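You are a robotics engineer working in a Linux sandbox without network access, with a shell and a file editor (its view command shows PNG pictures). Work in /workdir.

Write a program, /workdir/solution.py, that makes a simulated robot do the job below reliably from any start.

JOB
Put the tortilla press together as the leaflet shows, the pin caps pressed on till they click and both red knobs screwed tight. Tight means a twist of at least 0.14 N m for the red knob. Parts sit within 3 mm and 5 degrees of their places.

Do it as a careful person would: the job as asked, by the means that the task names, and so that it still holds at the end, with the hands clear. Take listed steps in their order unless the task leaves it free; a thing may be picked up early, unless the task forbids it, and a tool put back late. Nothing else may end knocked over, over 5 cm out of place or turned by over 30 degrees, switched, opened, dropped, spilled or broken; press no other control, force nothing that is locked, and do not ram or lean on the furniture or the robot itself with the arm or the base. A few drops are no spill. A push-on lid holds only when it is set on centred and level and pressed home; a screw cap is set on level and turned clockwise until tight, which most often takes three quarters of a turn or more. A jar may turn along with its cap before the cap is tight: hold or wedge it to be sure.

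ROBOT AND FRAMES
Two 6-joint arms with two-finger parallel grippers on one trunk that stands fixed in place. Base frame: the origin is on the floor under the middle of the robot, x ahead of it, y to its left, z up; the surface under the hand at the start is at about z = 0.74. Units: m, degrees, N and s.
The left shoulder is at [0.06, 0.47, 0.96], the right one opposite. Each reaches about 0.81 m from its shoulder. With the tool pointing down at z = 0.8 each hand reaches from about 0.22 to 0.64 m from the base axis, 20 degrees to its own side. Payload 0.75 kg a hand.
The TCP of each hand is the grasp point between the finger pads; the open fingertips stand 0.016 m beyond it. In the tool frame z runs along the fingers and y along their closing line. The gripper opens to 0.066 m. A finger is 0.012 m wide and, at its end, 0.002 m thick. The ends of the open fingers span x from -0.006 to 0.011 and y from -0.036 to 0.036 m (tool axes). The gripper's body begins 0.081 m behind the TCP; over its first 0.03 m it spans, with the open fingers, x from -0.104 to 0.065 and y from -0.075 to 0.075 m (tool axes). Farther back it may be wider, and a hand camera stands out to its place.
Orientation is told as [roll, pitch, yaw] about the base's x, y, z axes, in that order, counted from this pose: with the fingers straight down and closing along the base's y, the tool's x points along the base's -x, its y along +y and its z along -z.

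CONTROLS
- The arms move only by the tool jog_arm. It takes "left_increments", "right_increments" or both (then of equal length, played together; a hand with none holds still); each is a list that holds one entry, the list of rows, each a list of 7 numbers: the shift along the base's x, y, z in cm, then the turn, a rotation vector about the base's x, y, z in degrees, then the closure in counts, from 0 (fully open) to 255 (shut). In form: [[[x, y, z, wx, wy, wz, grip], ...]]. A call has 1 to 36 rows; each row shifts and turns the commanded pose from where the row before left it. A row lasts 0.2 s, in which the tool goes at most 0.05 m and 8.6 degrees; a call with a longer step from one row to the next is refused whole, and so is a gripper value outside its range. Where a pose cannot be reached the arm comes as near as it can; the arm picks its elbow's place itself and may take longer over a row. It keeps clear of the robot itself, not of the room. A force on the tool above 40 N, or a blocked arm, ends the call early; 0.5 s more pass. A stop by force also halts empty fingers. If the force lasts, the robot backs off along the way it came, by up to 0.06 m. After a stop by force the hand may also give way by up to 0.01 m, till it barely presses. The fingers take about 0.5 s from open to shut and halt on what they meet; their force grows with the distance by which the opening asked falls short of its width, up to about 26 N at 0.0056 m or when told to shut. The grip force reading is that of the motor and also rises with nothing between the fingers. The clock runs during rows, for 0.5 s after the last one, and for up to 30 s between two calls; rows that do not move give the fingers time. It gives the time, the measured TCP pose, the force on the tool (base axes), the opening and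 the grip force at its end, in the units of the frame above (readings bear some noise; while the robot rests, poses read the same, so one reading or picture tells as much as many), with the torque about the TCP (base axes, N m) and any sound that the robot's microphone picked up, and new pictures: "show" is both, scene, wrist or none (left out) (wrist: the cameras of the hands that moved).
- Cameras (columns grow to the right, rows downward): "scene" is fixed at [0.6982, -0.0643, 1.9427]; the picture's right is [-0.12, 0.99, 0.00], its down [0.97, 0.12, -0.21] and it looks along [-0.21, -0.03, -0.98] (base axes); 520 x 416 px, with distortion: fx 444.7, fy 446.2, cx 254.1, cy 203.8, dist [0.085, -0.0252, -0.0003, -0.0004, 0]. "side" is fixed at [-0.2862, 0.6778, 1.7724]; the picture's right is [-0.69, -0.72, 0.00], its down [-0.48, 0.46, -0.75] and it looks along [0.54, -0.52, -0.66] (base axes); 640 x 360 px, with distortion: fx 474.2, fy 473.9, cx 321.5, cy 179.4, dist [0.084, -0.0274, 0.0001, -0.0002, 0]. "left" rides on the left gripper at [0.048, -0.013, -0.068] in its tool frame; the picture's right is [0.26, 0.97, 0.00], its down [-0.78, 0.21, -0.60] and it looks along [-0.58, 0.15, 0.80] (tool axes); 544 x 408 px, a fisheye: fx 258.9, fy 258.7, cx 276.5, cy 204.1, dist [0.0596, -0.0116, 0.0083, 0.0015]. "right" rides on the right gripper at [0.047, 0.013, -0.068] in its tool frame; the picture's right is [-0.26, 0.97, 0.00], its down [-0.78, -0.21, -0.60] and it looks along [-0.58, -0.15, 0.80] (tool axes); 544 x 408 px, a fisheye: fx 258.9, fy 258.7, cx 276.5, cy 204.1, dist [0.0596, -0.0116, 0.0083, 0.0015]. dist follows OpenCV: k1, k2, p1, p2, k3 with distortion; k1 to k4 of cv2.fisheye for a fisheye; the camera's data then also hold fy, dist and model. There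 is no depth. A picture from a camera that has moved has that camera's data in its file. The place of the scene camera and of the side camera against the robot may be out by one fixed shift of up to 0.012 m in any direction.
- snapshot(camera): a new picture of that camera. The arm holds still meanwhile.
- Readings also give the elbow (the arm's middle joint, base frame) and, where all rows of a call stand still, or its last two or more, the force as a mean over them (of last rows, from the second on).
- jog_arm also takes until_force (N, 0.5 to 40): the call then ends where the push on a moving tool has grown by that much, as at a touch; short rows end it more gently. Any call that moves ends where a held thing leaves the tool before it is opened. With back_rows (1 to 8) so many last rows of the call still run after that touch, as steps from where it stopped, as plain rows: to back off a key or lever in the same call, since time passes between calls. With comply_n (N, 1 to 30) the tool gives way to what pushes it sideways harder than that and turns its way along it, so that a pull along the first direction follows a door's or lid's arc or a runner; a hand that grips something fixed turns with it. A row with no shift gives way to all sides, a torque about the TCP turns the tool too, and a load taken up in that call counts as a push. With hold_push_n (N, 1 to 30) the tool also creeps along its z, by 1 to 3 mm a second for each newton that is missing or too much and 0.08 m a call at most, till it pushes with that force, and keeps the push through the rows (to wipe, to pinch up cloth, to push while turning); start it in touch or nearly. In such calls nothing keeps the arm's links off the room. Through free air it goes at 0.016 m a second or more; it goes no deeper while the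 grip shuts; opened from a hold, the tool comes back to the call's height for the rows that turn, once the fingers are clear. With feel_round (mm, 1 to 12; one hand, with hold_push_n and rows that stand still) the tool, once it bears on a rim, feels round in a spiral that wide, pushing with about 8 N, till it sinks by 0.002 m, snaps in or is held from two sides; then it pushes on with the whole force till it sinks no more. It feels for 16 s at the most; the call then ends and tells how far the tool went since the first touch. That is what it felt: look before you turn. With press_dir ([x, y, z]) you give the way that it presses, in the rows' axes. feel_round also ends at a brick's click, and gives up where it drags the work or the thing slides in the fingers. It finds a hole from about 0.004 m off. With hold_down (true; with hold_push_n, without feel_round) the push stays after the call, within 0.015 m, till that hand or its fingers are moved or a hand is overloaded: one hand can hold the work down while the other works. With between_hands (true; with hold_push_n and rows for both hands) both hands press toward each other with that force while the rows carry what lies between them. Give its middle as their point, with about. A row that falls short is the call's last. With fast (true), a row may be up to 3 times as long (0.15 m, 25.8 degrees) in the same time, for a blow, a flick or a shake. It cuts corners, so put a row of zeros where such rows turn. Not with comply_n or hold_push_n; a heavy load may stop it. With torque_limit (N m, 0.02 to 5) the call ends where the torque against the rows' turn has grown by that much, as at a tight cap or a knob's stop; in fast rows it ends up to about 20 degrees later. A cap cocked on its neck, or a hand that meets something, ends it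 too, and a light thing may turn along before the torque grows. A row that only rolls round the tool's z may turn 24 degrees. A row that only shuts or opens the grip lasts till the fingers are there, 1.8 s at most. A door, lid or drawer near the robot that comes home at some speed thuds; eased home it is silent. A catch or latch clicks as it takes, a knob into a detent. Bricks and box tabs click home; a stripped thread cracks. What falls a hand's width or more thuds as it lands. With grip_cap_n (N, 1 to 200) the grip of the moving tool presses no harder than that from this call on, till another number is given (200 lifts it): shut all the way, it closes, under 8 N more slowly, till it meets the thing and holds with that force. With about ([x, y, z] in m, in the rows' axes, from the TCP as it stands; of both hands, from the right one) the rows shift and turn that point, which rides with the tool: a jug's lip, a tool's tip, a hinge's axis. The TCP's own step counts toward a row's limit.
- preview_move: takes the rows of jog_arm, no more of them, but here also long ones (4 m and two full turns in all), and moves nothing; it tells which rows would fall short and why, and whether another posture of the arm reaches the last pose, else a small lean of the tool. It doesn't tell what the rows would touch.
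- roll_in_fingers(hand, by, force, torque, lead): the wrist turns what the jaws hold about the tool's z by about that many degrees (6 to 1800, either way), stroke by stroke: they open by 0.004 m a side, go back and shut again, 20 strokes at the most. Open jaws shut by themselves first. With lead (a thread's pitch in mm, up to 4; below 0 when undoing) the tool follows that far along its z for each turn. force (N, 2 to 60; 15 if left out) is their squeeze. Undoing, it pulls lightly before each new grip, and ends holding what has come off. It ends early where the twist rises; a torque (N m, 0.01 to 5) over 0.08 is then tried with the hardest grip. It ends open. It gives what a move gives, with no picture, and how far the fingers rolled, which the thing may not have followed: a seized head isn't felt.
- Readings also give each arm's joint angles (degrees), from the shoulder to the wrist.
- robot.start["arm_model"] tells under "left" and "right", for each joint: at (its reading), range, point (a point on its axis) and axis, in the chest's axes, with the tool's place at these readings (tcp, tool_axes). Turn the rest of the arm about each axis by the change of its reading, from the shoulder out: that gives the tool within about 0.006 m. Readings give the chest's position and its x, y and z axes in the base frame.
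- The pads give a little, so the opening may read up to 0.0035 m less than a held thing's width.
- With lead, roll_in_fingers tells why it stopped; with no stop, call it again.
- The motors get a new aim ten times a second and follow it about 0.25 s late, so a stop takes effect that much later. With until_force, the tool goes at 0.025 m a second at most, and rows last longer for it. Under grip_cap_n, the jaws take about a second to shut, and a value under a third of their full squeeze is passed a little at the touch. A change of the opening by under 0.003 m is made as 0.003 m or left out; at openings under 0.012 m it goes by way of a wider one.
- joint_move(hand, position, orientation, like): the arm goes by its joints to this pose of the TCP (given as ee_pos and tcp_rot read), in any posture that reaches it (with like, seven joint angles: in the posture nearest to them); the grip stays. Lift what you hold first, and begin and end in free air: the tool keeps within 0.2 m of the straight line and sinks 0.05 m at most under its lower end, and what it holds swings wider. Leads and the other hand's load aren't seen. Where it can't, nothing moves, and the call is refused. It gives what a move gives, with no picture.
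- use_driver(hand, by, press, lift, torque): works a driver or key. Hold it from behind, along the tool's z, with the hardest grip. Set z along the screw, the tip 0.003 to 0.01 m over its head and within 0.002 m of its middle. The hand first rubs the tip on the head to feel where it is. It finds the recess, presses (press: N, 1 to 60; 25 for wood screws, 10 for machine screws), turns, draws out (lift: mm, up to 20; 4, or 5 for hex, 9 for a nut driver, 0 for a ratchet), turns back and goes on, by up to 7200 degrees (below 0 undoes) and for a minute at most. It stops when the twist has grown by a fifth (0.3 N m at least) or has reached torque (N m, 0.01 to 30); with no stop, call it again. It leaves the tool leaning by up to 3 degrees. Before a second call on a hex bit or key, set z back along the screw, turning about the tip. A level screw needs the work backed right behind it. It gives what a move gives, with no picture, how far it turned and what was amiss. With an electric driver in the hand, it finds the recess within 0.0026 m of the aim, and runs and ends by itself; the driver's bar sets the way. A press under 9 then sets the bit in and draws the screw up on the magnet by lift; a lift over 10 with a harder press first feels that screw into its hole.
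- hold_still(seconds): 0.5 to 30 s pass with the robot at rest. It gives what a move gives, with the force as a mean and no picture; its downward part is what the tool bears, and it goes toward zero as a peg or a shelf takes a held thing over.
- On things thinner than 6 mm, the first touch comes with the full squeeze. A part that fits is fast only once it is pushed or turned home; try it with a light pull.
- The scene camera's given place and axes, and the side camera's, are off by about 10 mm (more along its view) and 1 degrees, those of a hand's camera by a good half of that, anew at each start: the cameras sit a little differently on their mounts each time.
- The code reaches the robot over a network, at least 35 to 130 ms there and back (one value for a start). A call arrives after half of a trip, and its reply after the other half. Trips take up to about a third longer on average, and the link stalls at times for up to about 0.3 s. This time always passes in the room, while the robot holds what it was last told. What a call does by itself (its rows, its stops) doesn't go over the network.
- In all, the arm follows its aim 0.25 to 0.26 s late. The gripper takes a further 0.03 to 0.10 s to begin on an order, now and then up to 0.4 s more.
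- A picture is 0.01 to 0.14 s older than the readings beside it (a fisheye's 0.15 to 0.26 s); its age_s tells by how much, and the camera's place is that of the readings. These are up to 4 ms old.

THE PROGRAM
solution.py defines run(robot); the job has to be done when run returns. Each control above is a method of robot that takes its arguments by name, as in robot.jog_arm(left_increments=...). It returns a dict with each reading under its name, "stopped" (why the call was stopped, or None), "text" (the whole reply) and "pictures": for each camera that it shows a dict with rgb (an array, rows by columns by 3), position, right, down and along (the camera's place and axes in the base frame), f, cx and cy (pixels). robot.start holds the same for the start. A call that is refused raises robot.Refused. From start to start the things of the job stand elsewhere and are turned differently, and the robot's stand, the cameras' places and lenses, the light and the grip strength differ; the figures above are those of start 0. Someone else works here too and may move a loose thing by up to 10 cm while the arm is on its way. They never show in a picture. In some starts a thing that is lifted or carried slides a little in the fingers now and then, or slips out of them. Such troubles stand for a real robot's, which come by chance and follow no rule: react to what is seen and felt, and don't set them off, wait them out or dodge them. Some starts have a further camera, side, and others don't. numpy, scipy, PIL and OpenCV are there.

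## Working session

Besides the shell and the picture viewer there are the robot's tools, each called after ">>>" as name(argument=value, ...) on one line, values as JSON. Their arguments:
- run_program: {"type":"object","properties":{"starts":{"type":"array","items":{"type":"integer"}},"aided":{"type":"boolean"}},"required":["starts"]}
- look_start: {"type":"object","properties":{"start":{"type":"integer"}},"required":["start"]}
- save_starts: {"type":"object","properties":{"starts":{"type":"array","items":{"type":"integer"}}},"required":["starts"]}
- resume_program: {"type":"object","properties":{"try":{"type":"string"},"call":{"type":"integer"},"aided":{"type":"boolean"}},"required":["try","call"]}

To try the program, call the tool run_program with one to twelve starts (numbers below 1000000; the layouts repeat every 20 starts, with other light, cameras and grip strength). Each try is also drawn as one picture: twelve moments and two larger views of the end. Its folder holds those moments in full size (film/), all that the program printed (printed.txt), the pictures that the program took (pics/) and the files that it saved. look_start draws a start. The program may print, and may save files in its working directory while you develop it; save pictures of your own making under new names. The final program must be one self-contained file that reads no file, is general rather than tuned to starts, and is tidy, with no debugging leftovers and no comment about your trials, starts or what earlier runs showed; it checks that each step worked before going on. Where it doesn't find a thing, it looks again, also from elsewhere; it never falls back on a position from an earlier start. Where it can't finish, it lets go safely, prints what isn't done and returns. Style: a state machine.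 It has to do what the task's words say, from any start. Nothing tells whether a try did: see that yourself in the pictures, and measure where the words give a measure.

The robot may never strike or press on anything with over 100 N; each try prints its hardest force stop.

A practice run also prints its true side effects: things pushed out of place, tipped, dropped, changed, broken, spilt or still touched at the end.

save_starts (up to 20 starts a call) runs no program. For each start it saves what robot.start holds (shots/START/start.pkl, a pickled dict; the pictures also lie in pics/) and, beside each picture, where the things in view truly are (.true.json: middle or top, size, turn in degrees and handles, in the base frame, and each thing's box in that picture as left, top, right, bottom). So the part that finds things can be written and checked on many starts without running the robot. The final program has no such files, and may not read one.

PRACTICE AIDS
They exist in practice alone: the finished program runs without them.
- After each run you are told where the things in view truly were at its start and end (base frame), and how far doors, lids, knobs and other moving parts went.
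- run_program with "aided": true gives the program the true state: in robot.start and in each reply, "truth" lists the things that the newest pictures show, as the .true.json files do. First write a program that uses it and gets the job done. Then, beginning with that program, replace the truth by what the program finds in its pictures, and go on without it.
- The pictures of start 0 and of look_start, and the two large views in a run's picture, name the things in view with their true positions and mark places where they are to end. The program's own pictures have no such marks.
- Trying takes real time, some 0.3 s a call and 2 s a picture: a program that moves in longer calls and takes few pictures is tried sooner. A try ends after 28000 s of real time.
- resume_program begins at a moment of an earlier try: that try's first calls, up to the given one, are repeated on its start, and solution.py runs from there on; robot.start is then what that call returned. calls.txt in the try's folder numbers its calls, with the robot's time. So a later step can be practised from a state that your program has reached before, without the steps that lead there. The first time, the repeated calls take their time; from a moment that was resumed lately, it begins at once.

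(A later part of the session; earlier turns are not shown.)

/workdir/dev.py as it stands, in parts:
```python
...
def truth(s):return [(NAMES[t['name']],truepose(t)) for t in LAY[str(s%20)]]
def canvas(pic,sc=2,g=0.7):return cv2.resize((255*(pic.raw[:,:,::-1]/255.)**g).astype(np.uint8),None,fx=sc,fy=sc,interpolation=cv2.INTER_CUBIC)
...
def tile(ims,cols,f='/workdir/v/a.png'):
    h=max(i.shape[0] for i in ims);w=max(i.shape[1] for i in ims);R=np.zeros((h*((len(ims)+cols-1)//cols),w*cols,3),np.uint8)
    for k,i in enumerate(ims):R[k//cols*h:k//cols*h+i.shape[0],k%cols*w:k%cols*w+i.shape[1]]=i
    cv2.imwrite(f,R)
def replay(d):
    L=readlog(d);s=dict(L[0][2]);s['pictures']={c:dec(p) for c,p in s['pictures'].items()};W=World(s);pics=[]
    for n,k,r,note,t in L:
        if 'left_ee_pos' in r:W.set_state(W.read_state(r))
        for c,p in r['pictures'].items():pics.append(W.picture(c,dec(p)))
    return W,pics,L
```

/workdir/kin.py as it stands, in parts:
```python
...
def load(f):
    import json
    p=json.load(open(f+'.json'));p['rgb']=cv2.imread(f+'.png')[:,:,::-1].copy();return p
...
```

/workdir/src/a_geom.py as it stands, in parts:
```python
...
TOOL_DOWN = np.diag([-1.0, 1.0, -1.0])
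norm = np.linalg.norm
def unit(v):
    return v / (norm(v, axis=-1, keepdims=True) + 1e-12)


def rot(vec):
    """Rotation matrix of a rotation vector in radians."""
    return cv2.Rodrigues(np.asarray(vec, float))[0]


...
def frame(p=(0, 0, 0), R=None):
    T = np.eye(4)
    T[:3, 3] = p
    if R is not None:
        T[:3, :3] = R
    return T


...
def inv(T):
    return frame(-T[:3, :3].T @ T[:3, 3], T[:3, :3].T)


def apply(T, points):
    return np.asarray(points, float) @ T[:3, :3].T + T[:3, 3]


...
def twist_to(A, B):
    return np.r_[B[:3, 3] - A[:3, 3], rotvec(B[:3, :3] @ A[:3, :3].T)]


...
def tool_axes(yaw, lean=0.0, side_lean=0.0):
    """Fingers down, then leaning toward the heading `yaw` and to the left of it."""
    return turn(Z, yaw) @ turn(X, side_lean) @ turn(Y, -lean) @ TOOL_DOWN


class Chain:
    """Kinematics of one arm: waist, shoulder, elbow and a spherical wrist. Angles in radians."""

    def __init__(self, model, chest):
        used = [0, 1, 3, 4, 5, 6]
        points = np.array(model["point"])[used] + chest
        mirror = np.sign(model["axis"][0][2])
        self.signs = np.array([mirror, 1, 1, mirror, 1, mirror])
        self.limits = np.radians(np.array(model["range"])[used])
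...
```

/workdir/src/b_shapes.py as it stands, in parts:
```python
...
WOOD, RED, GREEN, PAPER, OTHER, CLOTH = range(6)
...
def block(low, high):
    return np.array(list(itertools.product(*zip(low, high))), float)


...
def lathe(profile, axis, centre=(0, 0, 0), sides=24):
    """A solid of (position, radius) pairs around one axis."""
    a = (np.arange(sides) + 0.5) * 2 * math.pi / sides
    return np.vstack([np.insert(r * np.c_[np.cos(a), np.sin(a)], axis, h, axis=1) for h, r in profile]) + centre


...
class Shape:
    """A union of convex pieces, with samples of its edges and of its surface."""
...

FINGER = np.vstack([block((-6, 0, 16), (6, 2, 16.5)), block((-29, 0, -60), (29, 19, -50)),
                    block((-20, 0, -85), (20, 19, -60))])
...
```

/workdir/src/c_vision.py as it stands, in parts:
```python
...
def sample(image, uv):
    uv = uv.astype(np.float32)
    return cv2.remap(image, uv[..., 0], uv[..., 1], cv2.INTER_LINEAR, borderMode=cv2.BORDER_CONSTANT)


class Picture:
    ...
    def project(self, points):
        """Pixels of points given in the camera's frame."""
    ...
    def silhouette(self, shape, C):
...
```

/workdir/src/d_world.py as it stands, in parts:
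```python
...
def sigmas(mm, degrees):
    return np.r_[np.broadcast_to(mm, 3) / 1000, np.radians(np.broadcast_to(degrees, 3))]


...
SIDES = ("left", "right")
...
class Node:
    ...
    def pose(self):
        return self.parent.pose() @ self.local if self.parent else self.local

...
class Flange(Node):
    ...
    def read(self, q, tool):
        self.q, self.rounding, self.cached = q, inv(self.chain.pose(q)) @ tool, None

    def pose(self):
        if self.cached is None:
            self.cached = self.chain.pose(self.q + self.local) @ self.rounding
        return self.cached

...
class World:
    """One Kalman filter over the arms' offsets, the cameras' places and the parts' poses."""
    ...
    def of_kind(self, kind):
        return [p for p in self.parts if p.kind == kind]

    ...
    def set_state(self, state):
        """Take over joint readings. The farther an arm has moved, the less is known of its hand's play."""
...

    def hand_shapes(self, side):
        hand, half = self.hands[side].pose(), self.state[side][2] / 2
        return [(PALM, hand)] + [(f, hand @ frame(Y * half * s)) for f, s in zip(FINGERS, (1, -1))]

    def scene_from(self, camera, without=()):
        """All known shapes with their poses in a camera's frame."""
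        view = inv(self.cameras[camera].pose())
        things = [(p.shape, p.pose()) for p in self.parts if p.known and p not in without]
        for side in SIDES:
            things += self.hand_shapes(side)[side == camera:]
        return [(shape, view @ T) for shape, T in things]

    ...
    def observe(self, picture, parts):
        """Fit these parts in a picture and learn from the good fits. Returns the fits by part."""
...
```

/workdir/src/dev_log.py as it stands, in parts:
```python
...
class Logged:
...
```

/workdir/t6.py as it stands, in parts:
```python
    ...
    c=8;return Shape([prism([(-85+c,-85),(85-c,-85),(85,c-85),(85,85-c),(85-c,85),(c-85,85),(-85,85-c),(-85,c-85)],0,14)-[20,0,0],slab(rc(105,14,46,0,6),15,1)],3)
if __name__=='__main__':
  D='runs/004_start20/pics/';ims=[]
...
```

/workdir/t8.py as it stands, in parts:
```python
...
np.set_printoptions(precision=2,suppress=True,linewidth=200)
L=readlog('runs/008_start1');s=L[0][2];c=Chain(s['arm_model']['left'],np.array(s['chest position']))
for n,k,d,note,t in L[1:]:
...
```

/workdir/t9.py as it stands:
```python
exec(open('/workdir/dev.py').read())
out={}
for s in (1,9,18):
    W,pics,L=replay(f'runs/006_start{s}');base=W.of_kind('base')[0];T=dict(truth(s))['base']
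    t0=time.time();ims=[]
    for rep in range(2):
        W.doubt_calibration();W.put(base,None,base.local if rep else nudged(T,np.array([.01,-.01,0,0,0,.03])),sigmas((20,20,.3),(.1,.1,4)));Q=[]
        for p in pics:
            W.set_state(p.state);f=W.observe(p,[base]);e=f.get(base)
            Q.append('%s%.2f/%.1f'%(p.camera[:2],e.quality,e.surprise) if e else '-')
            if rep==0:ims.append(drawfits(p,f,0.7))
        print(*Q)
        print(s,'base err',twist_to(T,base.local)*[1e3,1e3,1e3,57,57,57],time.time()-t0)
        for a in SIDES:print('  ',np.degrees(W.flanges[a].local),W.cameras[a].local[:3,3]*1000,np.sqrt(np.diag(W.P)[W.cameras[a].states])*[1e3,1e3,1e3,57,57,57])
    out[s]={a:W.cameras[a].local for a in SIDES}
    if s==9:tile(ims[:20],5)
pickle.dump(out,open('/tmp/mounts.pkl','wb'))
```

```bash
cd /workdir; cat > t10.py <<'E'
exec(open('/workdir/dev.py').read())
def calib(s):
    W,pics,L=replay(f'runs/006_start{s}');base=W.of_kind('base')[0];T=dict(truth(s))['base']
    W.put(base,None,T,sigmas((20,20,.3),(.1,.1,4)))
    for p in pics:W.set_state(p.state);W.observe(p,[base])
    return W,pics
if __name__=='__main__':
  views=[]
  for s in (9,18,1):
    W,pics=calib(s)
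    for p in pics:
        if p.camera in SIDES:views.append((p,inv(W.cameras[p.camera].local),p.state[p.camera][2]))
  W8,p8,_=replay('runs/008_start1');side=[]
  for p in p8:
    if p.camera in SIDES:views.append((p,inv(W.cameras[p.camera].local),p.state[p.camera][2]))
  for p in [p for p in p8[4:] if p.camera=='left'][:4]:
    W.set_state(p.state);side.append((p,inv(W.cameras['left'].pose())@W.hands['right'].pose(),p.state['right'][2]))
  g=np.stack(np.meshgrid(np.arange(-40,40.1,1),np.arange(-4,30.1,1),np.arange(-90,22.1,1),indexing='ij'),-1);G=g.reshape(-1,3)/1000
  cnt=np.zeros(len(G))
  for p,C,o in views[::2]+views[-10:]:
    bg=(p.rgb.max(2)>105).astype(np.float32)
    for sg in(1,-1):
        P=apply(C,(G+[0,o/2,0])*[1,sg,1]);uv=p.project(P).reshape(81,-1,2);cnt+=(sample(bg,uv).ravel()>0.5)*(P[:,2]>0.015)
  V=(cnt<3).reshape(g.shape[:3]);pickle.dump((V,views[-10:],side,views[:2]+views[38:40]),open('/tmp/V.pkl','wb'))
  for z in (18,16,15,14,12,10,5,0,-10,-20,-30,-40,-50,-60):
    S=V[:,:,z+90];
    if S.any():i,j=np.nonzero(S);print(z,'x',i.min()-40,i.max()-40,'y',j.min()-4,j.max()-4,' at y=1: x',[(v.min()-40,v.max()-40) for v in [np.flatnonzero(S[:,5])] if len(v)])
  ims=[]
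  for k,(p,C,o) in enumerate(side):
    u,v=np.meshgrid(np.arange(-120,120,0.5),np.arange(-240,30,0.5))
    P=np.stack([u,0*u-0*33,v],-1) if k in(0,3) else np.stack([0*u,u,v],-1)
    im=sample(p.raw,p.project(apply(C,P/1000)));im=(255*(im[:,:,::-1]/255.)**0.55).astype(np.uint8).copy()
    for a in range(-240,121,20):
        if a>=-120 and a<120:im[::4,(a+120)*2]=(0,0,255);cv2.putText(im,str(a),((a+120)*2,10),0,0.35,(255,0,0))
        if a<30:im[(a+240)*2,::4]=(0,0,255);cv2.putText(im,str(a),(0,(a+240)*2),0,0.35,(255,0,0))
    ims.append(im)
  tile(ims,4)
E
export OMP_NUM_THREADS=1; python3 t10.py
```

```text
18 x -40 6 y 2 30  at y=1: x []
16 x -40 7 y 1 30  at y=1: x [(np.int64(-2), np.int64(7))]
15 x -40 8 y 1 30  at y=1: x [(np.int64(-2), np.int64(8))]
14 x -40 8 y 1 30  at y=1: x [(np.int64(-2), np.int64(8))]
12 x -40 9 y 1 30  at y=1: x [(np.int64(-2), np.int64(9))]
10 x -40 9 y 0 30  at y=1: x [(np.int64(-2), np.int64(9))]
5 x -40 11 y 0 30  at y=1: x [(np.int64(-1), np.int64(11))]
0 x -40 12 y 0 30  at y=1: x [(np.int64(-1), np.int64(12))]
-10 x -40 15 y -2 30  at y=1: x [(np.int64(-1), np.int64(15))]
-20 x -40 19 y -4 30  at y=1: x [(np.int64(8), np.int64(18))]
-30 x -40 22 y -4 30  at y=1: x [(np.int64(3), np.int64(21))]
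-40 x -40 25 y -3 30  at y=1: x [(np.int64(20), np.int64(24))]
-50 x -40 30 y -4 30  at y=1: x [(np.int64(21), np.int64(30))]
-60 x -40 40 y -4 30  at y=1: x [(np.int64(10), np.int64(37))]
```

View /workdir/v/a.png

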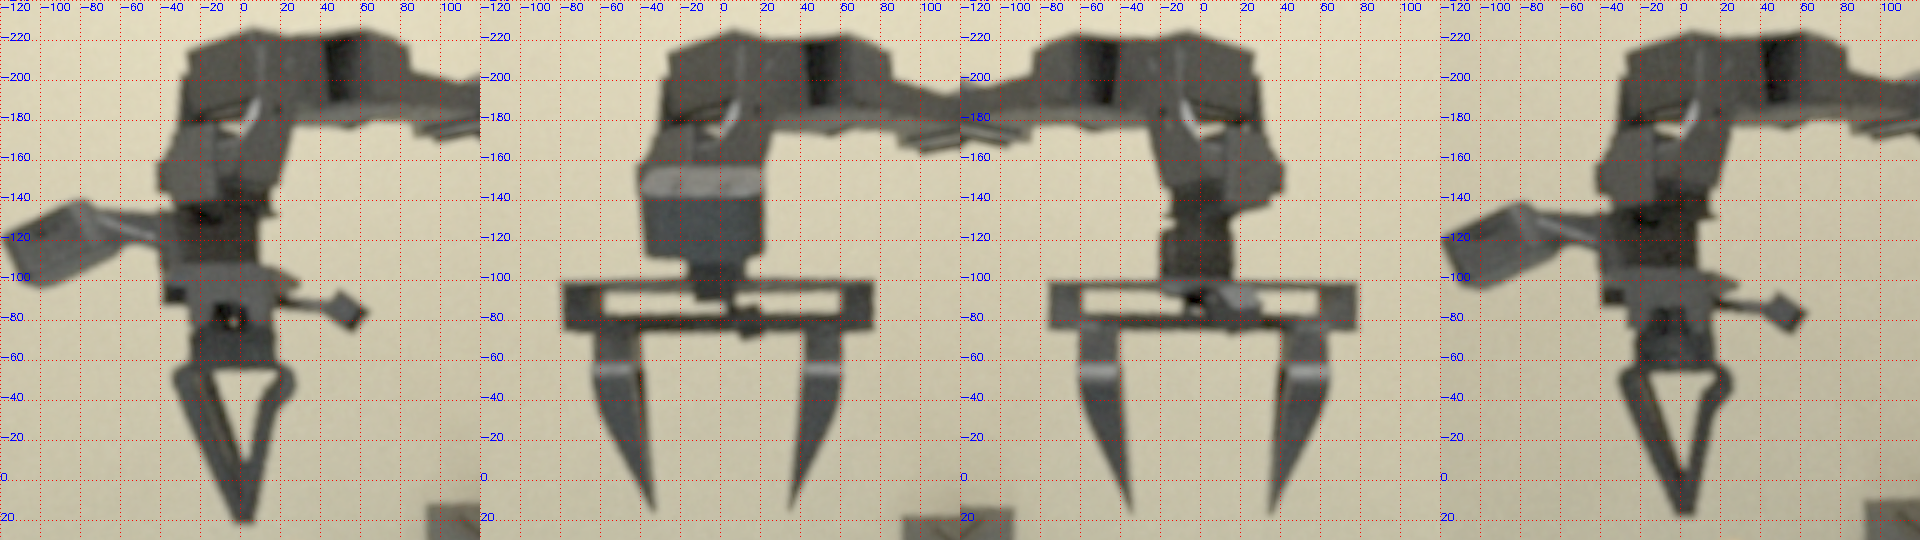

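```bash
cd /workdir; cat > t11.py <<'E'
exec(open('/workdir/t10.py').read().split("if __name__")[0])
from scipy.ndimage import binary_fill_holes
V,v8,side,vx=pickle.load(open('/tmp/V.pkl','rb'))
views=list(v8)
for s in(9,18):
    W,pics=calib(s)
    for c in SIDES:
        ps=[p for p in pics if p.camera==c];ps.sort(key=lambda p:(p.rgb.max(2)<80).mean())
        views+=[(p,inv(W.cameras[c].local),p.state[c][2]) for p in ps[:2]]
def dark(p):
    d=(p.rgb.max(2)<95).astype(np.uint8);d=cv2.morphologyEx(d,cv2.MORPH_OPEN,np.ones((3,3)));return binary_fill_holes(d)
D=[dark(p) for p,_,_ in views]
class S:pass
def pieces(a):
    zt,x0,x1,y0,yt,xm0,xm1,ym0,ym1,xb0,yb0,yb1,cx,cz,cr,xc0,xc1,zb=a
    A=np.vstack([block((x0,y0,zt-.1),(x1,yt,zt)),block((xm0,ym0,-33),(xm1,ym1,-32.9)),block((xb0,yb0,zb),(cx,yb1,zb+6))])
    B=lathe([(yb0,cr),(yb1,cr)],1,(cx,0,cz),12);C=block((xc0,yb0,-81),(xc1,yb1,zb))
    return A,B,C
def mask(a,p,C,o):
    m=0
    for sg in(1,-1):
        s=S();s.pieces=[(v+[0,o*500,0])*[1,sg,1]/1000 for v in pieces(a)];m=m|p.silhouette(s,C)
    return m
def loss(a):return sum(((mask(a,*v)>0)!=d)[40:370,30:-30].sum() for v,d in zip(views,D))+30*np.sum((a-a0)**2)
a0=np.array([16,-5,6,0,2,-23,17,4,23,-30,6,28,17,-48,10,-24,17,-56.]);a=a0.copy();l=loss(a)
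for st in(2,1,1,.5,.5):
    for i in range(len(a)):
        for d in(st,-st):
            while True:
                b=a.copy();b[i]+=d;m=loss(b)
                if m<l:a,l=b,m
                else:break
    print(l,a)
ims=[]
for v in [views[i] for i in(0,3,4,5,7,8,10,16)]:
    im=canvas(v[0],1,0.55);cs,_=cv2.findContours(mask(a,*v),cv2.RETR_LIST,1);cv2.drawContours(im,cs,-1,(0,0,255),1);ims.append(cv2.resize(im,None,fx=.85,fy=.85,interpolation=cv2.INTER_AREA))
tile(ims,4)
E
export OMP_NUM_THREADS=1; time python3 t11.py
```

```text
440808.0 [ 22.   7.   6.   2.   2. -21.  19.   4.  21. -22.   8.  28.  17. -50.  10. -22.  19. -58.]
424151.0 [ 20.   7.   1.   1.   2. -18.  19.   5.  22. -25.   8.  27.  17. -50.  10. -22.  19. -55.]
422709.0 [ 19.   7.   0.   1.   2. -19.  19.   5.  22. -25.   8.  27.  17. -50.  10. -23.  20. -55.]
421962.5 [ 19.    7.    0.    1.    2.  -19.   19.    5.   22.  -25.    8.   26.5  17.5 -50.5  10.  -23.   20.  -55. ]
421555.0 [ 19.   7.   0.   1.   2. -19.  19.   5.  22. -25.   8.  26.  18. -51.  10. -23.  20. -55.]
real	0m10.085s
user	0m9.276s
sys	0m0.779s
```

View /workdir/v/a.png

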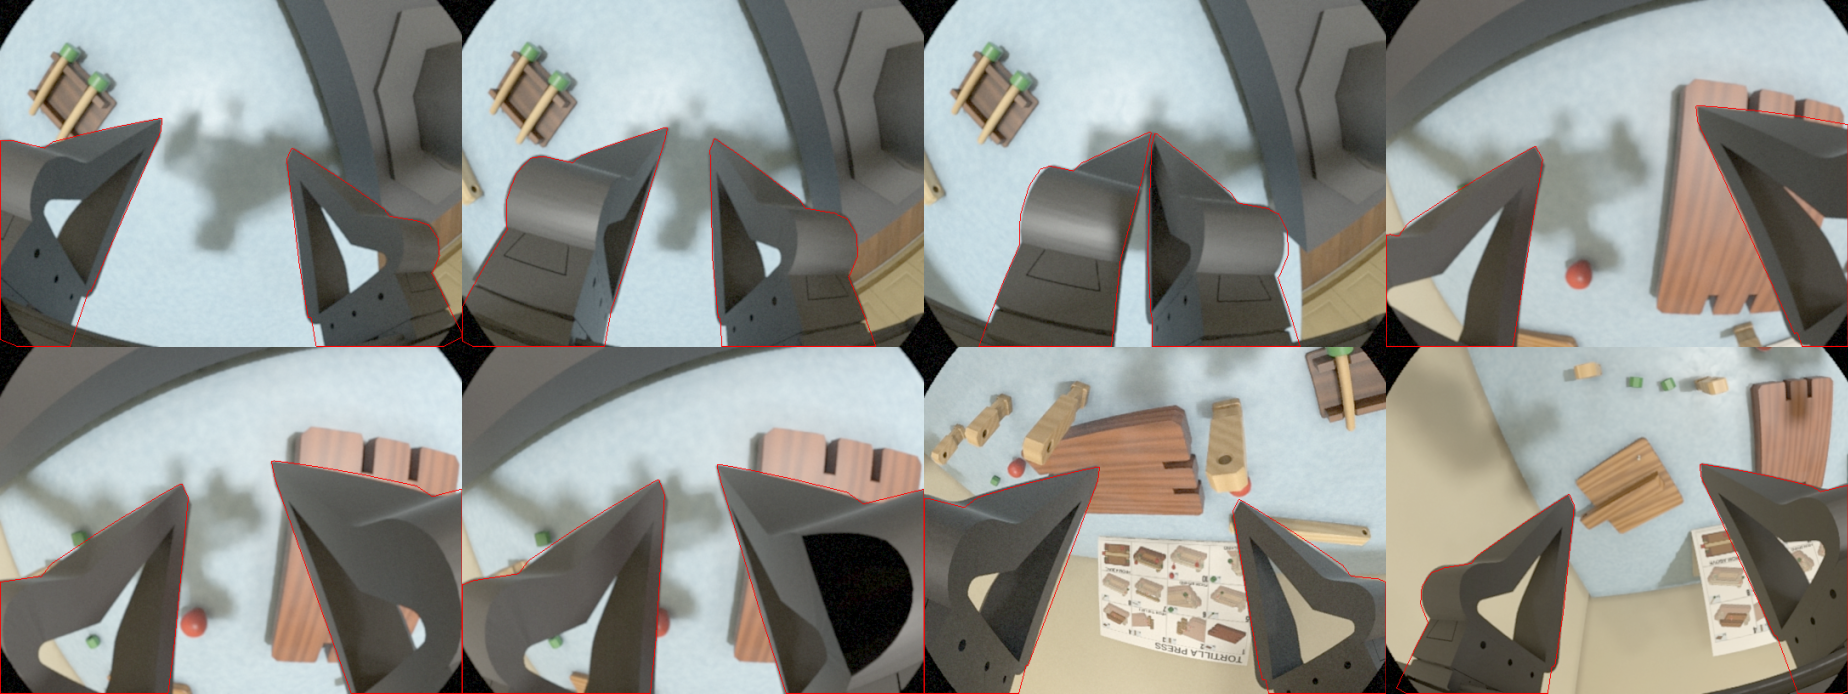

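```bash
cd /workdir
python3 - <<'E'
s=open('/workdir/src/a_geom.py').read()
i=s.index('class Chain:')
s=s[:i]+'''def spin(axis, angles):
    """Rotation matrices about the coordinate axis number `axis`, for any array of angles in radians."""
    R = np.zeros(np.shape(angles) + (3, 3))
    i, j = (axis + 1) % 3, (axis + 2) % 3
    R[..., axis, axis] = 1
    R[..., i, i] = R[..., j, j] = np.cos(angles)
    R[..., j, i] = np.sin(angles)
    R[..., i, j] = -R[..., j, i]
    return R


class Chain:
    """Kinematics of one arm: waist, shoulder, elbow and a spherical wrist. Takes arrays of postures, in radians."""

    LOW, HIGH = np.radians([-130, -70, 33, -160, 13, -165]), np.radians([130, 65, 160, 160, 118, 165])

    def __init__(self, model, chest):
        points = np.array(model["point"])[[0, 1, 3, 4, 5, 6]] + chest
        mirror = np.sign(model["axis"][0][2])
        self.signs = np.array([mirror, 1, 1, mirror, 1, mirror])
        self.shoulder = points[1]
        upper = points[2] - points[1]
        self.upper = norm(upper)
        reach = upper[:2] @ unit(points[4, :2] - points[1, :2])
        self.bend = math.atan2(reach, upper[2]) - math.radians(model["at"][1])
        self.fore = norm(points[4] - points[2])
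        self.hand = norm(np.array(model["tcp"]) + chest - points[4])

    def read(self, angles):
        return np.radians(np.array(angles)[[0, 1, 3, 4, 5, 6]]) * self.signs

    def links(self, q):
        """Tool pose, elbow and wrist."""
        waist = spin(2, q[..., 0])
        elbow = self.shoulder + (waist @ spin(1, q[..., 1] + self.bend))[..., 2] * self.upper
        forearm = waist @ spin(1, q[..., 1] + q[..., 2])
        wrist = elbow + forearm[..., 2] * self.fore
        T = np.tile(np.eye(4), q.shape[:-1] + (1, 1))
        T[..., :3, :3] = forearm @ spin(2, q[..., 3]) @ spin(1, q[..., 4]) @ spin(2, q[..., 5])
        T[..., :3, 3] = wrist + T[..., :3, 2] * self.hand
        return T, elbow, wrist

    def pose(self, q):
        return self.links(q)[0]

    def jacobian(self, q, point):
        T, elbow, wrist = self.links(q)
        across, forearm = spin(2, q[0])[:, 1], unit(wrist - elbow)
        axes = np.array([Z, across, across, forearm, rot(forearm * q[3]) @ across, T[:3, 2]])
        arms = point - np.array([self.shoulder, self.shoulder, elbow, wrist, wrist, wrist])
        return np.vstack([np.cross(axes, arms).T, axes.T])

    def solve(self, T):
        """Joint angles with the elbow up; the elbow is straight where the pose is out of reach."""
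        w = T[..., :3, 3] - T[..., :3, 2] * self.hand - self.shoulder
        cos = np.clip((np.sum(w * w, -1) - self.upper ** 2 - self.fore ** 2) / (2 * self.upper * self.fore), -1, 1)
        knee = np.arccos(cos)
        rise = np.arctan2(self.fore * np.sin(knee), self.upper + self.fore * cos)
        q1, q3 = np.arctan2(w[..., 1], w[..., 0]), knee + self.bend
        q2 = np.arctan2(np.hypot(w[..., 0], w[..., 1]), w[..., 2]) - rise - self.bend
        W = np.swapaxes(spin(2, q1) @ spin(1, q2 + q3), -1, -2) @ T[..., :3, :3]
        return np.stack([q1, q2, q3, np.arctan2(W[..., 1, 2], W[..., 0, 2]), np.arccos(np.clip(W[..., 2, 2], -1, 1)),
                         np.arctan2(W[..., 2, 1], -W[..., 2, 0])], -1)

    def margin(self, q):
        """Degrees by which a posture stays inside the joint ranges in use."""
        return np.degrees(np.minimum(q - self.LOW, self.HIGH - q).min(-1))


'''
open('/workdir/src/a_geom.py','w').write(s)
s=open('/workdir/src/b_shapes.py').read()
s=s[:s.index('FINGER = ')]+'''FINGER = [np.vstack([block((-0.5, 0.3, 18.5), (7.5, 2.7, 19)), block((-20, 4, -33), (19.5, 22.5, -32.5)),
                     block((-26, 7, -55), (18, 27, -49))]),
          lathe([(7, 10.5), (27, 10.5)], 1, (17.5, 0, -50.5), 12), block((-23, 7, -81), (20, 27, -55))]
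FINGERS = [Shape([(v * (1, side, 1), OTHER) for v in FINGER]) for side in (1, -1)]
PALM = Shape([(block(*span), OTHER) for span in (
    ((-22, -76, -102), (20, 76, -76)), ((-40, -28, -225), (25, 28, -100)), ((-106, -30, -138), (-40, 30, -93)),
    ((20, -26, -95), (65, 26, -68)))])
LINK = Shape([(block((-30, -30, -25), (30, 30, 325)), OTHER)])


'''
open('/workdir/src/b_shapes.py','w').write(s)
s=open('/workdir/src/d_world.py').read()
s=s.replace('''    def hand_shapes(self, side):
        hand, half = self.hands[side].pose(), self.state[side][2] / 2
        return [(PALM, hand)] + [(f, hand @ frame(Y * half * s)) for f, s in zip(FINGERS, (1, -1))]
''','''    def posture(self, side):
        return self.flanges[side].q + self.flanges[side].local

    def arm_shapes(self, side):
        hand, half = self.hands[side].pose(), self.state[side][2] / 2
        chain, q = self.chains[side], self.posture(side)
        links = ((chain.shoulder, q[1] + chain.bend), (chain.links(q)[1], q[1] + q[2]))
        return ([(PALM, hand)] + [(f, hand @ frame(Y * half * s)) for f, s in zip(FINGERS, (1, -1))]
                + [(LINK, frame(at, spin(2, q[0]) @ spin(1, pitch))) for at, pitch in links])
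''').replace('self.hand_shapes(side)','self.arm_shapes(side)')
open('/workdir/src/d_world.py','w').write(s)
E
cat > e6.py <<'E'
SURVEY=[(0.34,0.16,0.95,-45,10),(0.48,0.21,0.95,-90,20),(0.33,0.13,0.97,20,0),(0.45,0.30,0.98,0,22),(0.30,0.38,0.95,-15,-12),(0.42,0.36,0.96,-55,5)]
def run(robot):
    r=Logged(robot);W=World(r.start);aim={}
    for s,sg in zip(SIDES,(1,-1)):
        R=tool_axes(-30*sg,10);T=frame((0.16,0.23*sg,0.99),R)
        d=r.joint_move(hand=s,position=list(T[:3,3]),orientation=list(Rotation.from_matrix(R@TOOL_DOWN).as_euler('xyz',degrees=True)));aim[s]=W.chains[s].solve(T)
        print(d['time'],d[s+'_ee_pos'],d[s+'_tcp_rot'])
    r.note=dict(aim);r.jog_arm(left_increments=[[[0]*7]],right_increments=[[[0]*7]],show='both')
    for x,y,z,h,l in SURVEY:
        goal={s:W.chains[s].solve(frame((x,y*sg,z),tool_axes(h*sg,l))) for s,sg in zip(SIDES,(1,-1))}
        t=twist_to(W.chains['left'].pose(aim['left']),W.chains['left'].pose(goal['left']));n=int(max(norm(t[:3])/0.025,np.degrees(norm(t[3:]))/4.2))+3
        u=(1-np.cos(np.linspace(0,np.pi,n+1)))/2;k={}
        for s in SIDES:
            P=W.chains[s].pose(aim[s]+u[:,None]*(goal[s]-aim[s]));k[s+'_increments']=[[[float(v) for v in np.r_[twist_to(a,b)*np.r_[[100]*3,[180/np.pi]*3],0]] for a,b in zip(P,P[1:])]+[[0]*7]]
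        aim=goal;r.note=dict(aim);r.jog_arm(show='wrist',**k)
E
cat src/a_geom.py src/b_shapes.py src/c_vision.py src/d_world.py src/dev_log.py e6.py > solution.py; export OMP_NUM_THREADS=1; python3 mock0.py | tail -1; python3 t9.py | grep -v base | grep sc | cut -c1-200
```

```text
ok
sc0.96/1.2 ri0.56/1.2 le0.81/2.5 si0.56/0.5 ri0.59/1.1 ri0.59/0.5 ri0.59/0.7 ri0.82/1.5 ri0.63/0.9 ri0.91/0.9 ri0.80/0.9 ri0.83/0.6 ri0.84/0.5 ri0.55/0.8 ri0.92/0.8 ri0.73/0.5 ri0.58/0.4 ri0.60/0.5 ri
sc0.96/0.5 ri0.56/0.3 le0.80/0.2 si0.55/0.2 ri0.60/0.6 ri0.59/0.6 ri0.60/0.6 ri0.84/1.0 ri0.63/0.7 ri0.92/0.8 ri0.80/0.9 ri0.83/0.6 ri0.84/0.5 ri0.55/0.7 ri0.92/0.7 ri0.73/0.6 ri0.58/0.4 ri0.60/0.5 ri
sc0.94/0.6 ri0.77/1.3 le0.86/1.8 si0.94/1.4 ri0.92/1.2 ri0.94/0.3 ri0.90/1.0 ri0.93/1.5 ri0.95/0.9 ri0.98/0.6 ri0.82/0.8 ri0.79/0.5 ri0.83/0.5 ri1.00/0.4 ri0.89/0.6 ri0.86/0.6 ri0.72/0.7 ri0.74/0.9 ri
sc0.96/0.3 ri0.81/0.3 le0.90/0.3 si0.94/0.5 ri0.92/0.7 ri0.94/0.3 ri0.91/0.9 ri0.93/1.1 ri0.95/1.1 ri0.98/0.6 ri0.82/0.8 ri0.79/0.5 ri0.84/0.5 ri1.00/0.3 ri0.88/0.6 ri0.87/0.5 ri0.72/0.7 ri0.74/0.9 ri
sc0.83/0.8 ri0.93/0.8 le0.89/1.0 si0.83/0.7 ri0.98/2.0 ri0.97/0.4 ri0.94/0.7 ri0.94/0.4 ri0.85/1.6 ri0.74/1.3 ri1.00/0.8 ri1.00/0.4 ri1.00/0.4 ri0.83/0.6 ri0.89/0.9 ri0.88/0.5 ri0.93/0.8 ri0.98/1.3 ri
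sc0.82/0.4 ri0.92/0.5 le0.90/0.2 si0.84/0.2 ri0.97/0.7 ri0.97/0.4 ri0.94/0.8 ri0.95/0.4 ri0.81/0.9 ri0.73/1.3 ri1.00/0.6 ri1.00/0.2 ri1.00/0.3 ri0.83/0.5 ri0.89/0.9 ri0.88/0.5 ri0.93/0.7 ri0.98/1.2 ri
```

>>> run_program(starts=[23,25,26,27,30,33,36,39])

```text
start 23: the program ran to its end; ended at 28 s after 9 calls; force stops 0; side effects: none; picture: runs/010_start23/film.png
truly, at the start (base frame, m): press base middle [0.49, -0.1, 0.756], turned -90.0 degrees; short upright middle [0.488, -0.541, 0.781], turned -46.0 degrees; tall upright middle [0.43, 0.126, 0.795], turned 103.0 degrees; short upright middle [0.312, -0.196, 0.781], turned -100.0 degrees; tall upright middle [0.32, -0.035, 0.795], turned -180.0 degrees; pressing plate middle [0.535, -0.358, 0.763], turned 89.0 degrees; press lever middle [0.626, 0.138, 0.759], turned -91.0 degrees; hinge pin middle [0.492, 0.284, 0.761], turned -104.0 degrees; hinge pin middle [0.479, 0.229, 0.761], turned -104.0 degrees; red knob middle [0.342, -0.454, 0.758], turned 56.0 degrees; red knob middle [0.375, 0.125, 0.758], turned 40.0 degrees; pin cap middle [0.407, -0.439, 0.751], turned -124.0 degrees; pin cap middle [0.288, -0.42, 0.751], turned -90.0 degrees; pin rest middle [0.488, 0.256, 0.751], turned -104.0 degrees
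truly, at the end (base frame, m): press base middle [0.49, -0.1, 0.756], turned -90.0 degrees; short upright middle [0.488, -0.541, 0.781], turned -46.0 degrees; tall upright middle [0.43, 0.126, 0.795], turned 103.0 degrees; short upright middle [0.312, -0.196, 0.781], turned -100.0 degrees; tall upright middle [0.32, -0.035, 0.795], turned -180.0 degrees; pressing plate middle [0.535, -0.358, 0.763], turned 89.0 degrees; press lever middle [0.626, 0.138, 0.759], turned -91.0 degrees; hinge pin middle [0.492, 0.284, 0.761], turned -104.0 degrees; hinge pin middle [0.479, 0.229, 0.761], turned -104.0 degrees; red knob middle [0.342, -0.454, 0.758], turned 56.0 degrees; red knob middle [0.375, 0.125, 0.758], turned 40.0 degrees; pin cap middle [0.407, -0.439, 0.751], turned -124.0 degrees; pin cap middle [0.288, -0.42, 0.751], turned -90.0 degrees; pin rest middle [0.488, 0.256, 0.751], turned -104.0 degrees
2.5 [0.1599, 0.2303, 0.9861] [0.6, -8.8, -29.6]
4.6 [0.1599, -0.2308, 0.9858] [-0.5, -9.2, 29.8]

start 25: the program ran to its end; ended at 28 s after 9 calls; force stops 0; side effects: none; picture: runs/010_start25/film.png
truly, at the start (base frame, m): press base middle [0.432, -0.082, 0.756], turned 161.0 degrees; short upright middle [0.281, -0.358, 0.781], turned -51.0 degrees; tall upright middle [0.761, 0.278, 0.795], turned 13.0 degrees; short upright middle [0.372, -0.301, 0.781], turned -34.0 degrees; tall upright middle [0.62, -0.103, 0.795], turned -159.0 degrees; pressing plate middle [0.55, -0.356, 0.763], turned -98.0 degrees; press lever middle [0.625, 0.245, 0.759], turned -99.0 degrees; hinge pin middle [0.459, 0.313, 0.761], turned -109.0 degrees; hinge pin middle [0.441, 0.26, 0.761], turned -109.0 degrees; red knob middle [0.49,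 -0.524, 0.758], turned -41.0 degrees; red knob middle [0.639, -0.01, 0.758], turned 63.0 degrees; pin cap middle [0.288, -0.299, 0.751], turned -108.0 degrees; pin cap middle [0.3, -0.411, 0.751], turned -73.0 degrees; pin rest middle [0.453, 0.286, 0.751], turned -109.0 degrees
truly, at the end (base frame, m): press base middle [0.432, -0.082, 0.756], turned 161.0 degrees; short upright middle [0.281, -0.358, 0.781], turned -51.0 degrees; tall upright middle [0.761, 0.278, 0.795], turned 13.0 degrees; short upright middle [0.372, -0.301, 0.781], turned -34.0 degrees; tall upright middle [0.62, -0.103, 0.795], turned -159.0 degrees; pressing plate middle [0.55, -0.356, 0.763], turned -98.0 degrees; press lever middle [0.625, 0.245, 0.759], turned -99.0 degrees; hinge pin middle [0.459, 0.313, 0.761], turned -109.0 degrees; hinge pin middle [0.441, 0.26, 0.761], turned -109.0 degrees; red knob middle [0.49, -0.524, 0.758], turned -41.0 degrees; red knob middle [0.639, -0.01, 0.758], turned 63.0 degrees; pin cap middle [0.288, -0.299, 0.751], turned -108.0 degrees; pin cap middle [0.3, -0.411, 0.751], turned -73.0 degrees; pin rest middle [0.453, 0.286, 0.751], turned -109.0 degrees
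2.4 [0.1601, 0.2303, 0.9861] [0.5, -9.2, -29.6]
4.5 [0.1604, -0.2304, 0.9863] [-0.6, -9.3, 29.7]

start 26: the program ran to its end; ended at 27 s after 9 calls; force stops 0; side effects: none; picture: runs/010_start26/film.png
truly, at the start (base frame, m): press base middle [0.397, -0.068, 0.756], turned -3.0 degrees; short upright middle [0.505, -0.543, 0.781], turned 127.0 degrees; tall upright middle [0.593, 0.009, 0.795], turned 19.0 degrees; short upright middle [0.573, -0.1, 0.781], turned -122.0 degrees; tall upright middle [0.638, -0.055, 0.795], turned 76.0 degrees; pressing plate middle [0.566, -0.331, 0.763], turned -172.0 degrees; press lever middle [0.653, 0.361, 0.759], turned 92.0 degrees; hinge pin middle [0.461, 0.344, 0.761], turned -73.0 degrees; hinge pin middle [0.477, 0.291, 0.761], turned -73.0 degrees; red knob middle [0.417, -0.328, 0.758], turned -176.0 degrees; red knob middle [0.399, 0.112, 0.758], turned -9.0 degrees; pin cap middle [0.326, -0.358, 0.751], turned -122.0 degrees; pin cap middle [0.369, -0.335, 0.751], turned -119.0 degrees; pin rest middle [0.471, 0.318, 0.751], turned -73.0 degrees
truly, at the end (base frame, m): press base middle [0.397, -0.068, 0.756], turned -3.0 degrees; short upright middle [0.505, -0.543, 0.781], turned 127.0 degrees; tall upright middle [0.593, 0.009, 0.795], turned 19.0 degrees; short upright middle [0.573, -0.1, 0.781], turned -122.0 degrees; tall upright middle [0.638, -0.055, 0.795], turned 76.0 degrees; pressing plate middle [0.566, -0.331, 0.763], turned -172.0 degrees; press lever middle [0.653, 0.361, 0.759], turned 92.0 degrees; hinge pin middle [0.461, 0.344, 0.761], turned -73.0 degrees; hinge pin middle [0.477, 0.291, 0.761], turned -73.0 degrees; red knob middle [0.417, -0.328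, 0.758], turned -176.0 degrees; red knob middle [0.399, 0.112, 0.758], turned -9.0 degrees; pin cap middle [0.326, -0.358, 0.751], turned -122.0 degrees; pin cap middle [0.369, -0.335, 0.751], turned -119.0 degrees; pin rest middle [0.471, 0.318, 0.751], turned -73.0 degrees
2.2 [0.1599, 0.2303, 0.9861] [0.6, -9.0, -29.8]
4.0 [0.1598, -0.23, 0.9862] [-0.6, -9.0, 30.0]

start 27: the program ran to its end; ended at 27 s after 9 calls; force stops 0; side effects: none; picture: runs/010_start27/film.png
truly, at the start (base frame, m): press base middle [0.529, -0.113, 0.756], turned -98.0 degrees; short upright middle [0.464, -0.417, 0.781], turned -49.0 degrees; tall upright middle [0.344, 0.034, 0.795], turned 174.0 degrees; short upright middle [0.362, -0.193, 0.781], turned 44.0 degrees; tall upright middle [0.487, 0.191, 0.795], turned 140.0 degrees; pressing plate middle [0.611, -0.421, 0.763], turned 97.0 degrees; press lever middle [0.69, 0.288, 0.759], turned -171.0 degrees; hinge pin middle [0.445, 0.335, 0.761], turned -75.0 degrees; hinge pin middle [0.46, 0.281, 0.761], turned -75.0 degrees; red knob middle [0.348, -0.276, 0.758], turned -93.0 degrees; red knob middle [0.444, 0.12, 0.758], turned 4.0 degrees; pin cap middle [0.294, -0.353, 0.751], turned -62.0 degrees; pin cap middle [0.302, -0.471, 0.751], turned -60.0 degrees; pin rest middle [0.455, 0.309, 0.751], turned -75.0 degrees
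truly, at the end (base frame, m): press base middle [0.529, -0.113, 0.756], turned -98.0 degrees; short upright middle [0.464, -0.417, 0.781], turned -49.0 degrees; tall upright middle [0.344, 0.034, 0.795], turned 174.0 degrees; short upright middle [0.362, -0.193, 0.781], turned 44.0 degrees; tall upright middle [0.487, 0.191, 0.795], turned 140.0 degrees; pressing plate middle [0.611, -0.421, 0.763], turned 97.0 degrees; press lever middle [0.69, 0.288, 0.759], turned -171.0 degrees; hinge pin middle [0.445, 0.335, 0.761], turned -75.0 degrees; hinge pin middle [0.46, 0.281, 0.761], turned -75.0 degrees; red knob middle [0.348, -0.276, 0.758], turned -93.0 degrees; red knob middle [0.444, 0.12, 0.758], turned 4.0 degrees; pin cap middle [0.294, -0.353, 0.751], turned -62.0 degrees; pin cap middle [0.302, -0.471, 0.751], turned -60.0 degrees; pin rest middle [0.455, 0.309, 0.751], turned -75.0 degrees
2.2 [0.1602, 0.2307, 0.9864] [0.6, -9.2, -29.6]
3.9 [0.1606, -0.2304, 0.9859] [-0.6, -9.1, 30.1]

start 30: the program ran to its end; ended at 27 s after 9 calls; force stops 0; side effects: none; picture: runs/010_start30/film.png
truly, at the start (base frame, m): press base middle [0.492, -0.006, 0.756], turned -88.0 degrees; short upright middle [0.54, -0.186, 0.781], turned 170.0 degrees; tall upright middle [0.291, -0.017, 0.795], turned -113.0 degrees; short upright middle [0.29, -0.07, 0.781], turned 161.0 degrees; tall upright middle [0.569, 0.288, 0.795], turned 146.0 degrees; pressing plate middle [0.619, -0.445, 0.763], turned -154.0 degrees; press lever middle [0.632, 0.179, 0.759], turned -94.0 degrees; hinge pin middle [0.426, 0.302, 0.761], turned -91.0 degrees; hinge pin middle [0.425, 0.246, 0.761], turned -91.0 degrees; red knob middle [0.481, -0.266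, 0.758], turned -164.0 degrees; red knob middle [0.363, 0.146, 0.758], turned -179.0 degrees; pin cap middle [0.399, -0.361, 0.751], turned -130.0 degrees; pin cap middle [0.401, -0.44, 0.751], turned -113.0 degrees; pin rest middle [0.428, 0.274, 0.751], turned -91.0 degrees
truly, at the end (base frame, m): press base middle [0.492, -0.006, 0.756], turned -88.0 degrees; short upright middle [0.54, -0.186, 0.781], turned 170.0 degrees; tall upright middle [0.291, -0.017, 0.795], turned -113.0 degrees; short upright middle [0.29, -0.07, 0.781], turned 161.0 degrees; tall upright middle [0.569, 0.288, 0.795], turned 146.0 degrees; pressing plate middle [0.619, -0.445, 0.763], turned -154.0 degrees; press lever middle [0.632, 0.179, 0.759], turned -94.0 degrees; hinge pin middle [0.426, 0.302, 0.761], turned -91.0 degrees; hinge pin middle [0.425, 0.246, 0.761], turned -91.0 degrees; red knob middle [0.481, -0.266, 0.758], turned -164.0 degrees; red knob middle [0.363, 0.146, 0.758], turned -179.0 degrees; pin cap middle [0.399, -0.361, 0.751], turned -130.0 degrees; pin cap middle [0.401, -0.44, 0.751], turned -113.0 degrees; pin rest middle [0.428, 0.274, 0.751], turned -91.0 degrees
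2.2 [0.16, 0.2311, 0.9853] [0.4, -9.0, -29.4]
3.7 [0.1602, -0.2303, 0.987] [-0.7, -9.0, 30.0]

start 33: the program ran to its end; ended at 27 s after 9 calls; force stops 0; side effects: none; picture: runs/010_start33/film.png
truly, at the start (base frame, m): press base middle [0.499, -0.112, 0.756], turned -93.0 degrees; short upright middle [0.655, -0.151, 0.781], turned -6.0 degrees; tall upright middle [0.5, 0.158, 0.795], turned -104.0 degrees; short upright middle [0.352, -0.3, 0.781], turned 109.0 degrees; tall upright middle [0.317, -0.063, 0.795], turned -78.0 degrees; pressing plate middle [0.648, -0.444, 0.763], turned -83.0 degrees; press lever middle [0.705, 0.248, 0.759], turned 171.0 degrees; hinge pin middle [0.402, 0.294, 0.761], turned -51.0 degrees; hinge pin middle [0.437, 0.251, 0.761], turned -51.0 degrees; red knob middle [0.285, -0.386, 0.758], turned 158.0 degrees; red knob middle [0.357, 0.05, 0.758], turned 21.0 degrees; pin cap middle [0.346, -0.432, 0.751], turned -52.0 degrees; pin cap middle [0.484, -0.476, 0.751], turned -125.0 degrees; pin rest middle [0.421, 0.274, 0.751], turned -51.0 degrees
truly, at the end (base frame, m): press base middle [0.499, -0.112, 0.756], turned -93.0 degrees; short upright middle [0.655, -0.151, 0.781], turned -6.0 degrees; tall upright middle [0.5, 0.158, 0.795], turned -104.0 degrees; short upright middle [0.352, -0.3, 0.781], turned 109.0 degrees; tall upright middle [0.317, -0.063, 0.795], turned -78.0 degrees; pressing plate middle [0.648, -0.444, 0.763], turned -83.0 degrees; press lever middle [0.705, 0.248, 0.759], turned 171.0 degrees; hinge pin middle [0.402, 0.294, 0.761], turned -51.0 degrees; hinge pin middle [0.437, 0.251, 0.761], turned -51.0 degrees; red knob middle [0.285, -0.386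, 0.758], turned 158.0 degrees; red knob middle [0.357, 0.05, 0.758], turned 21.0 degrees; pin cap middle [0.346, -0.432, 0.751], turned -52.0 degrees; pin cap middle [0.484, -0.476, 0.751], turned -125.0 degrees; pin rest middle [0.421, 0.274, 0.751], turned -51.0 degrees
2.4 [0.1602, 0.2303, 0.9857] [0.4, -9.0, -29.5]
4.1 [0.1597, -0.2305, 0.9855] [-0.7, -9.2, 30.0]

start 36: the program ran to its end; ended at 27 s after 9 calls; force stops 0; side effects: none; picture: runs/010_start36/film.png
truly, at the start (base frame, m): press base middle [0.524, -0.064, 0.756], turned -95.0 degrees; short upright middle [0.522, -0.246, 0.781], turned 10.0 degrees; tall upright middle [0.383, -0.047, 0.795], turned -31.0 degrees; short upright middle [0.329, -0.25, 0.781], turned 25.0 degrees; tall upright middle [0.39, 0.053, 0.795], turned -69.0 degrees; pressing plate middle [0.612, -0.45, 0.763], turned -170.0 degrees; press lever middle [0.589, 0.17, 0.759], turned 180.0 degrees; hinge pin middle [0.346, 0.279, 0.761], turned -79.0 degrees; hinge pin middle [0.357, 0.224, 0.761], turned -79.0 degrees; red knob middle [0.317, -0.405, 0.758], turned 133.0 degrees; red knob middle [0.58, 0.285, 0.758], turned 133.0 degrees; pin cap middle [0.378, -0.313, 0.751], turned -66.0 degrees; pin cap middle [0.37, -0.439, 0.751], turned -67.0 degrees; pin rest middle [0.354, 0.252, 0.751], turned -79.0 degrees; leaflet middle [0.774, -0.076, 0.873], turned -91.0 degrees
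truly, at the end (base frame, m): press base middle [0.524, -0.064, 0.756], turned -95.0 degrees; short upright middle [0.522, -0.246, 0.781], turned 10.0 degrees; tall upright middle [0.383, -0.047, 0.795], turned -31.0 degrees; short upright middle [0.329, -0.25, 0.781], turned 25.0 degrees; tall upright middle [0.39, 0.053, 0.795], turned -69.0 degrees; pressing plate middle [0.612, -0.45, 0.763], turned -170.0 degrees; press lever middle [0.589, 0.17, 0.759], turned 180.0 degrees; hinge pin middle [0.346, 0.279, 0.761], turned -79.0 degrees; hinge pin middle [0.357, 0.224, 0.761], turned -79.0 degrees; red knob middle [0.317, -0.405, 0.758], turned 133.0 degrees; red knob middle [0.58, 0.285, 0.758], turned 133.0 degrees; pin cap middle [0.378, -0.313, 0.751], turned -66.0 degrees; pin cap middle [0.37, -0.439, 0.751], turned -67.0 degrees; pin rest middle [0.354, 0.252, 0.751], turned -79.0 degrees
2.2 [0.16, 0.2304, 0.9862] [0.6, -9.0, -29.7]
4.0 [0.1606, -0.2303, 0.9854] [-0.7, -8.9, 30.0]

start 39: the program ran to its end; ended at 27 s after 9 calls; force stops 0; side effects: none; picture: runs/010_start39/film.png
truly, at the start (base frame, m): press base middle [0.444, -0.039, 0.756], turned -63.0 degrees; short upright middle [0.476, -0.276, 0.781], turned -80.0 degrees; tall upright middle [0.732, 0.153, 0.795], turned 23.0 degrees; short upright middle [0.646, 0.084, 0.781], turned -148.0 degrees; tall upright middle [0.301, 0.343, 0.795], turned -12.0 degrees; pressing plate middle [0.595, -0.448, 0.763], turned -174.0 degrees; press lever middle [0.613, 0.311, 0.759], turned -90.0 degrees; hinge pin middle [0.519, 0.279, 0.761], turned -81.0 degrees; hinge pin middle [0.527, 0.224, 0.761], turned -81.0 degrees; red knob middle [0.352, -0.526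, 0.758], turned -92.0 degrees; red knob middle [0.36, 0.189, 0.758], turned 122.0 degrees; pin cap middle [0.351, -0.388, 0.751], turned -106.0 degrees; pin cap middle [0.332, -0.467, 0.751], turned -95.0 degrees; pin rest middle [0.525, 0.252, 0.751], turned -81.0 degrees
truly, at the end (base frame, m): press base middle [0.444, -0.039, 0.756], turned -63.0 degrees; short upright middle [0.476, -0.276, 0.781], turned -80.0 degrees; tall upright middle [0.732, 0.153, 0.795], turned 23.0 degrees; short upright middle [0.646, 0.084, 0.781], turned -148.0 degrees; tall upright middle [0.301, 0.343, 0.795], turned -12.0 degrees; pressing plate middle [0.595, -0.448, 0.763], turned -174.0 degrees; press lever middle [0.613, 0.311, 0.759], turned -90.0 degrees; hinge pin middle [0.519, 0.279, 0.761], turned -81.0 degrees; hinge pin middle [0.527, 0.224, 0.761], turned -81.0 degrees; red knob middle [0.352, -0.526, 0.758], turned -92.0 degrees; red knob middle [0.36, 0.189, 0.758], turned 122.0 degrees; pin cap middle [0.351, -0.388, 0.751], turned -106.0 degrees; pin cap middle [0.332, -0.467, 0.751], turned -95.0 degrees; pin rest middle [0.525, 0.252, 0.751], turned -81.0 degrees
2.0 [0.1603, 0.23, 0.9864] [0.6, -9.1, -29.6]
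3.5 [0.1602, -0.2303, 0.9861] [-0.5, -9.1, 29.9]
```

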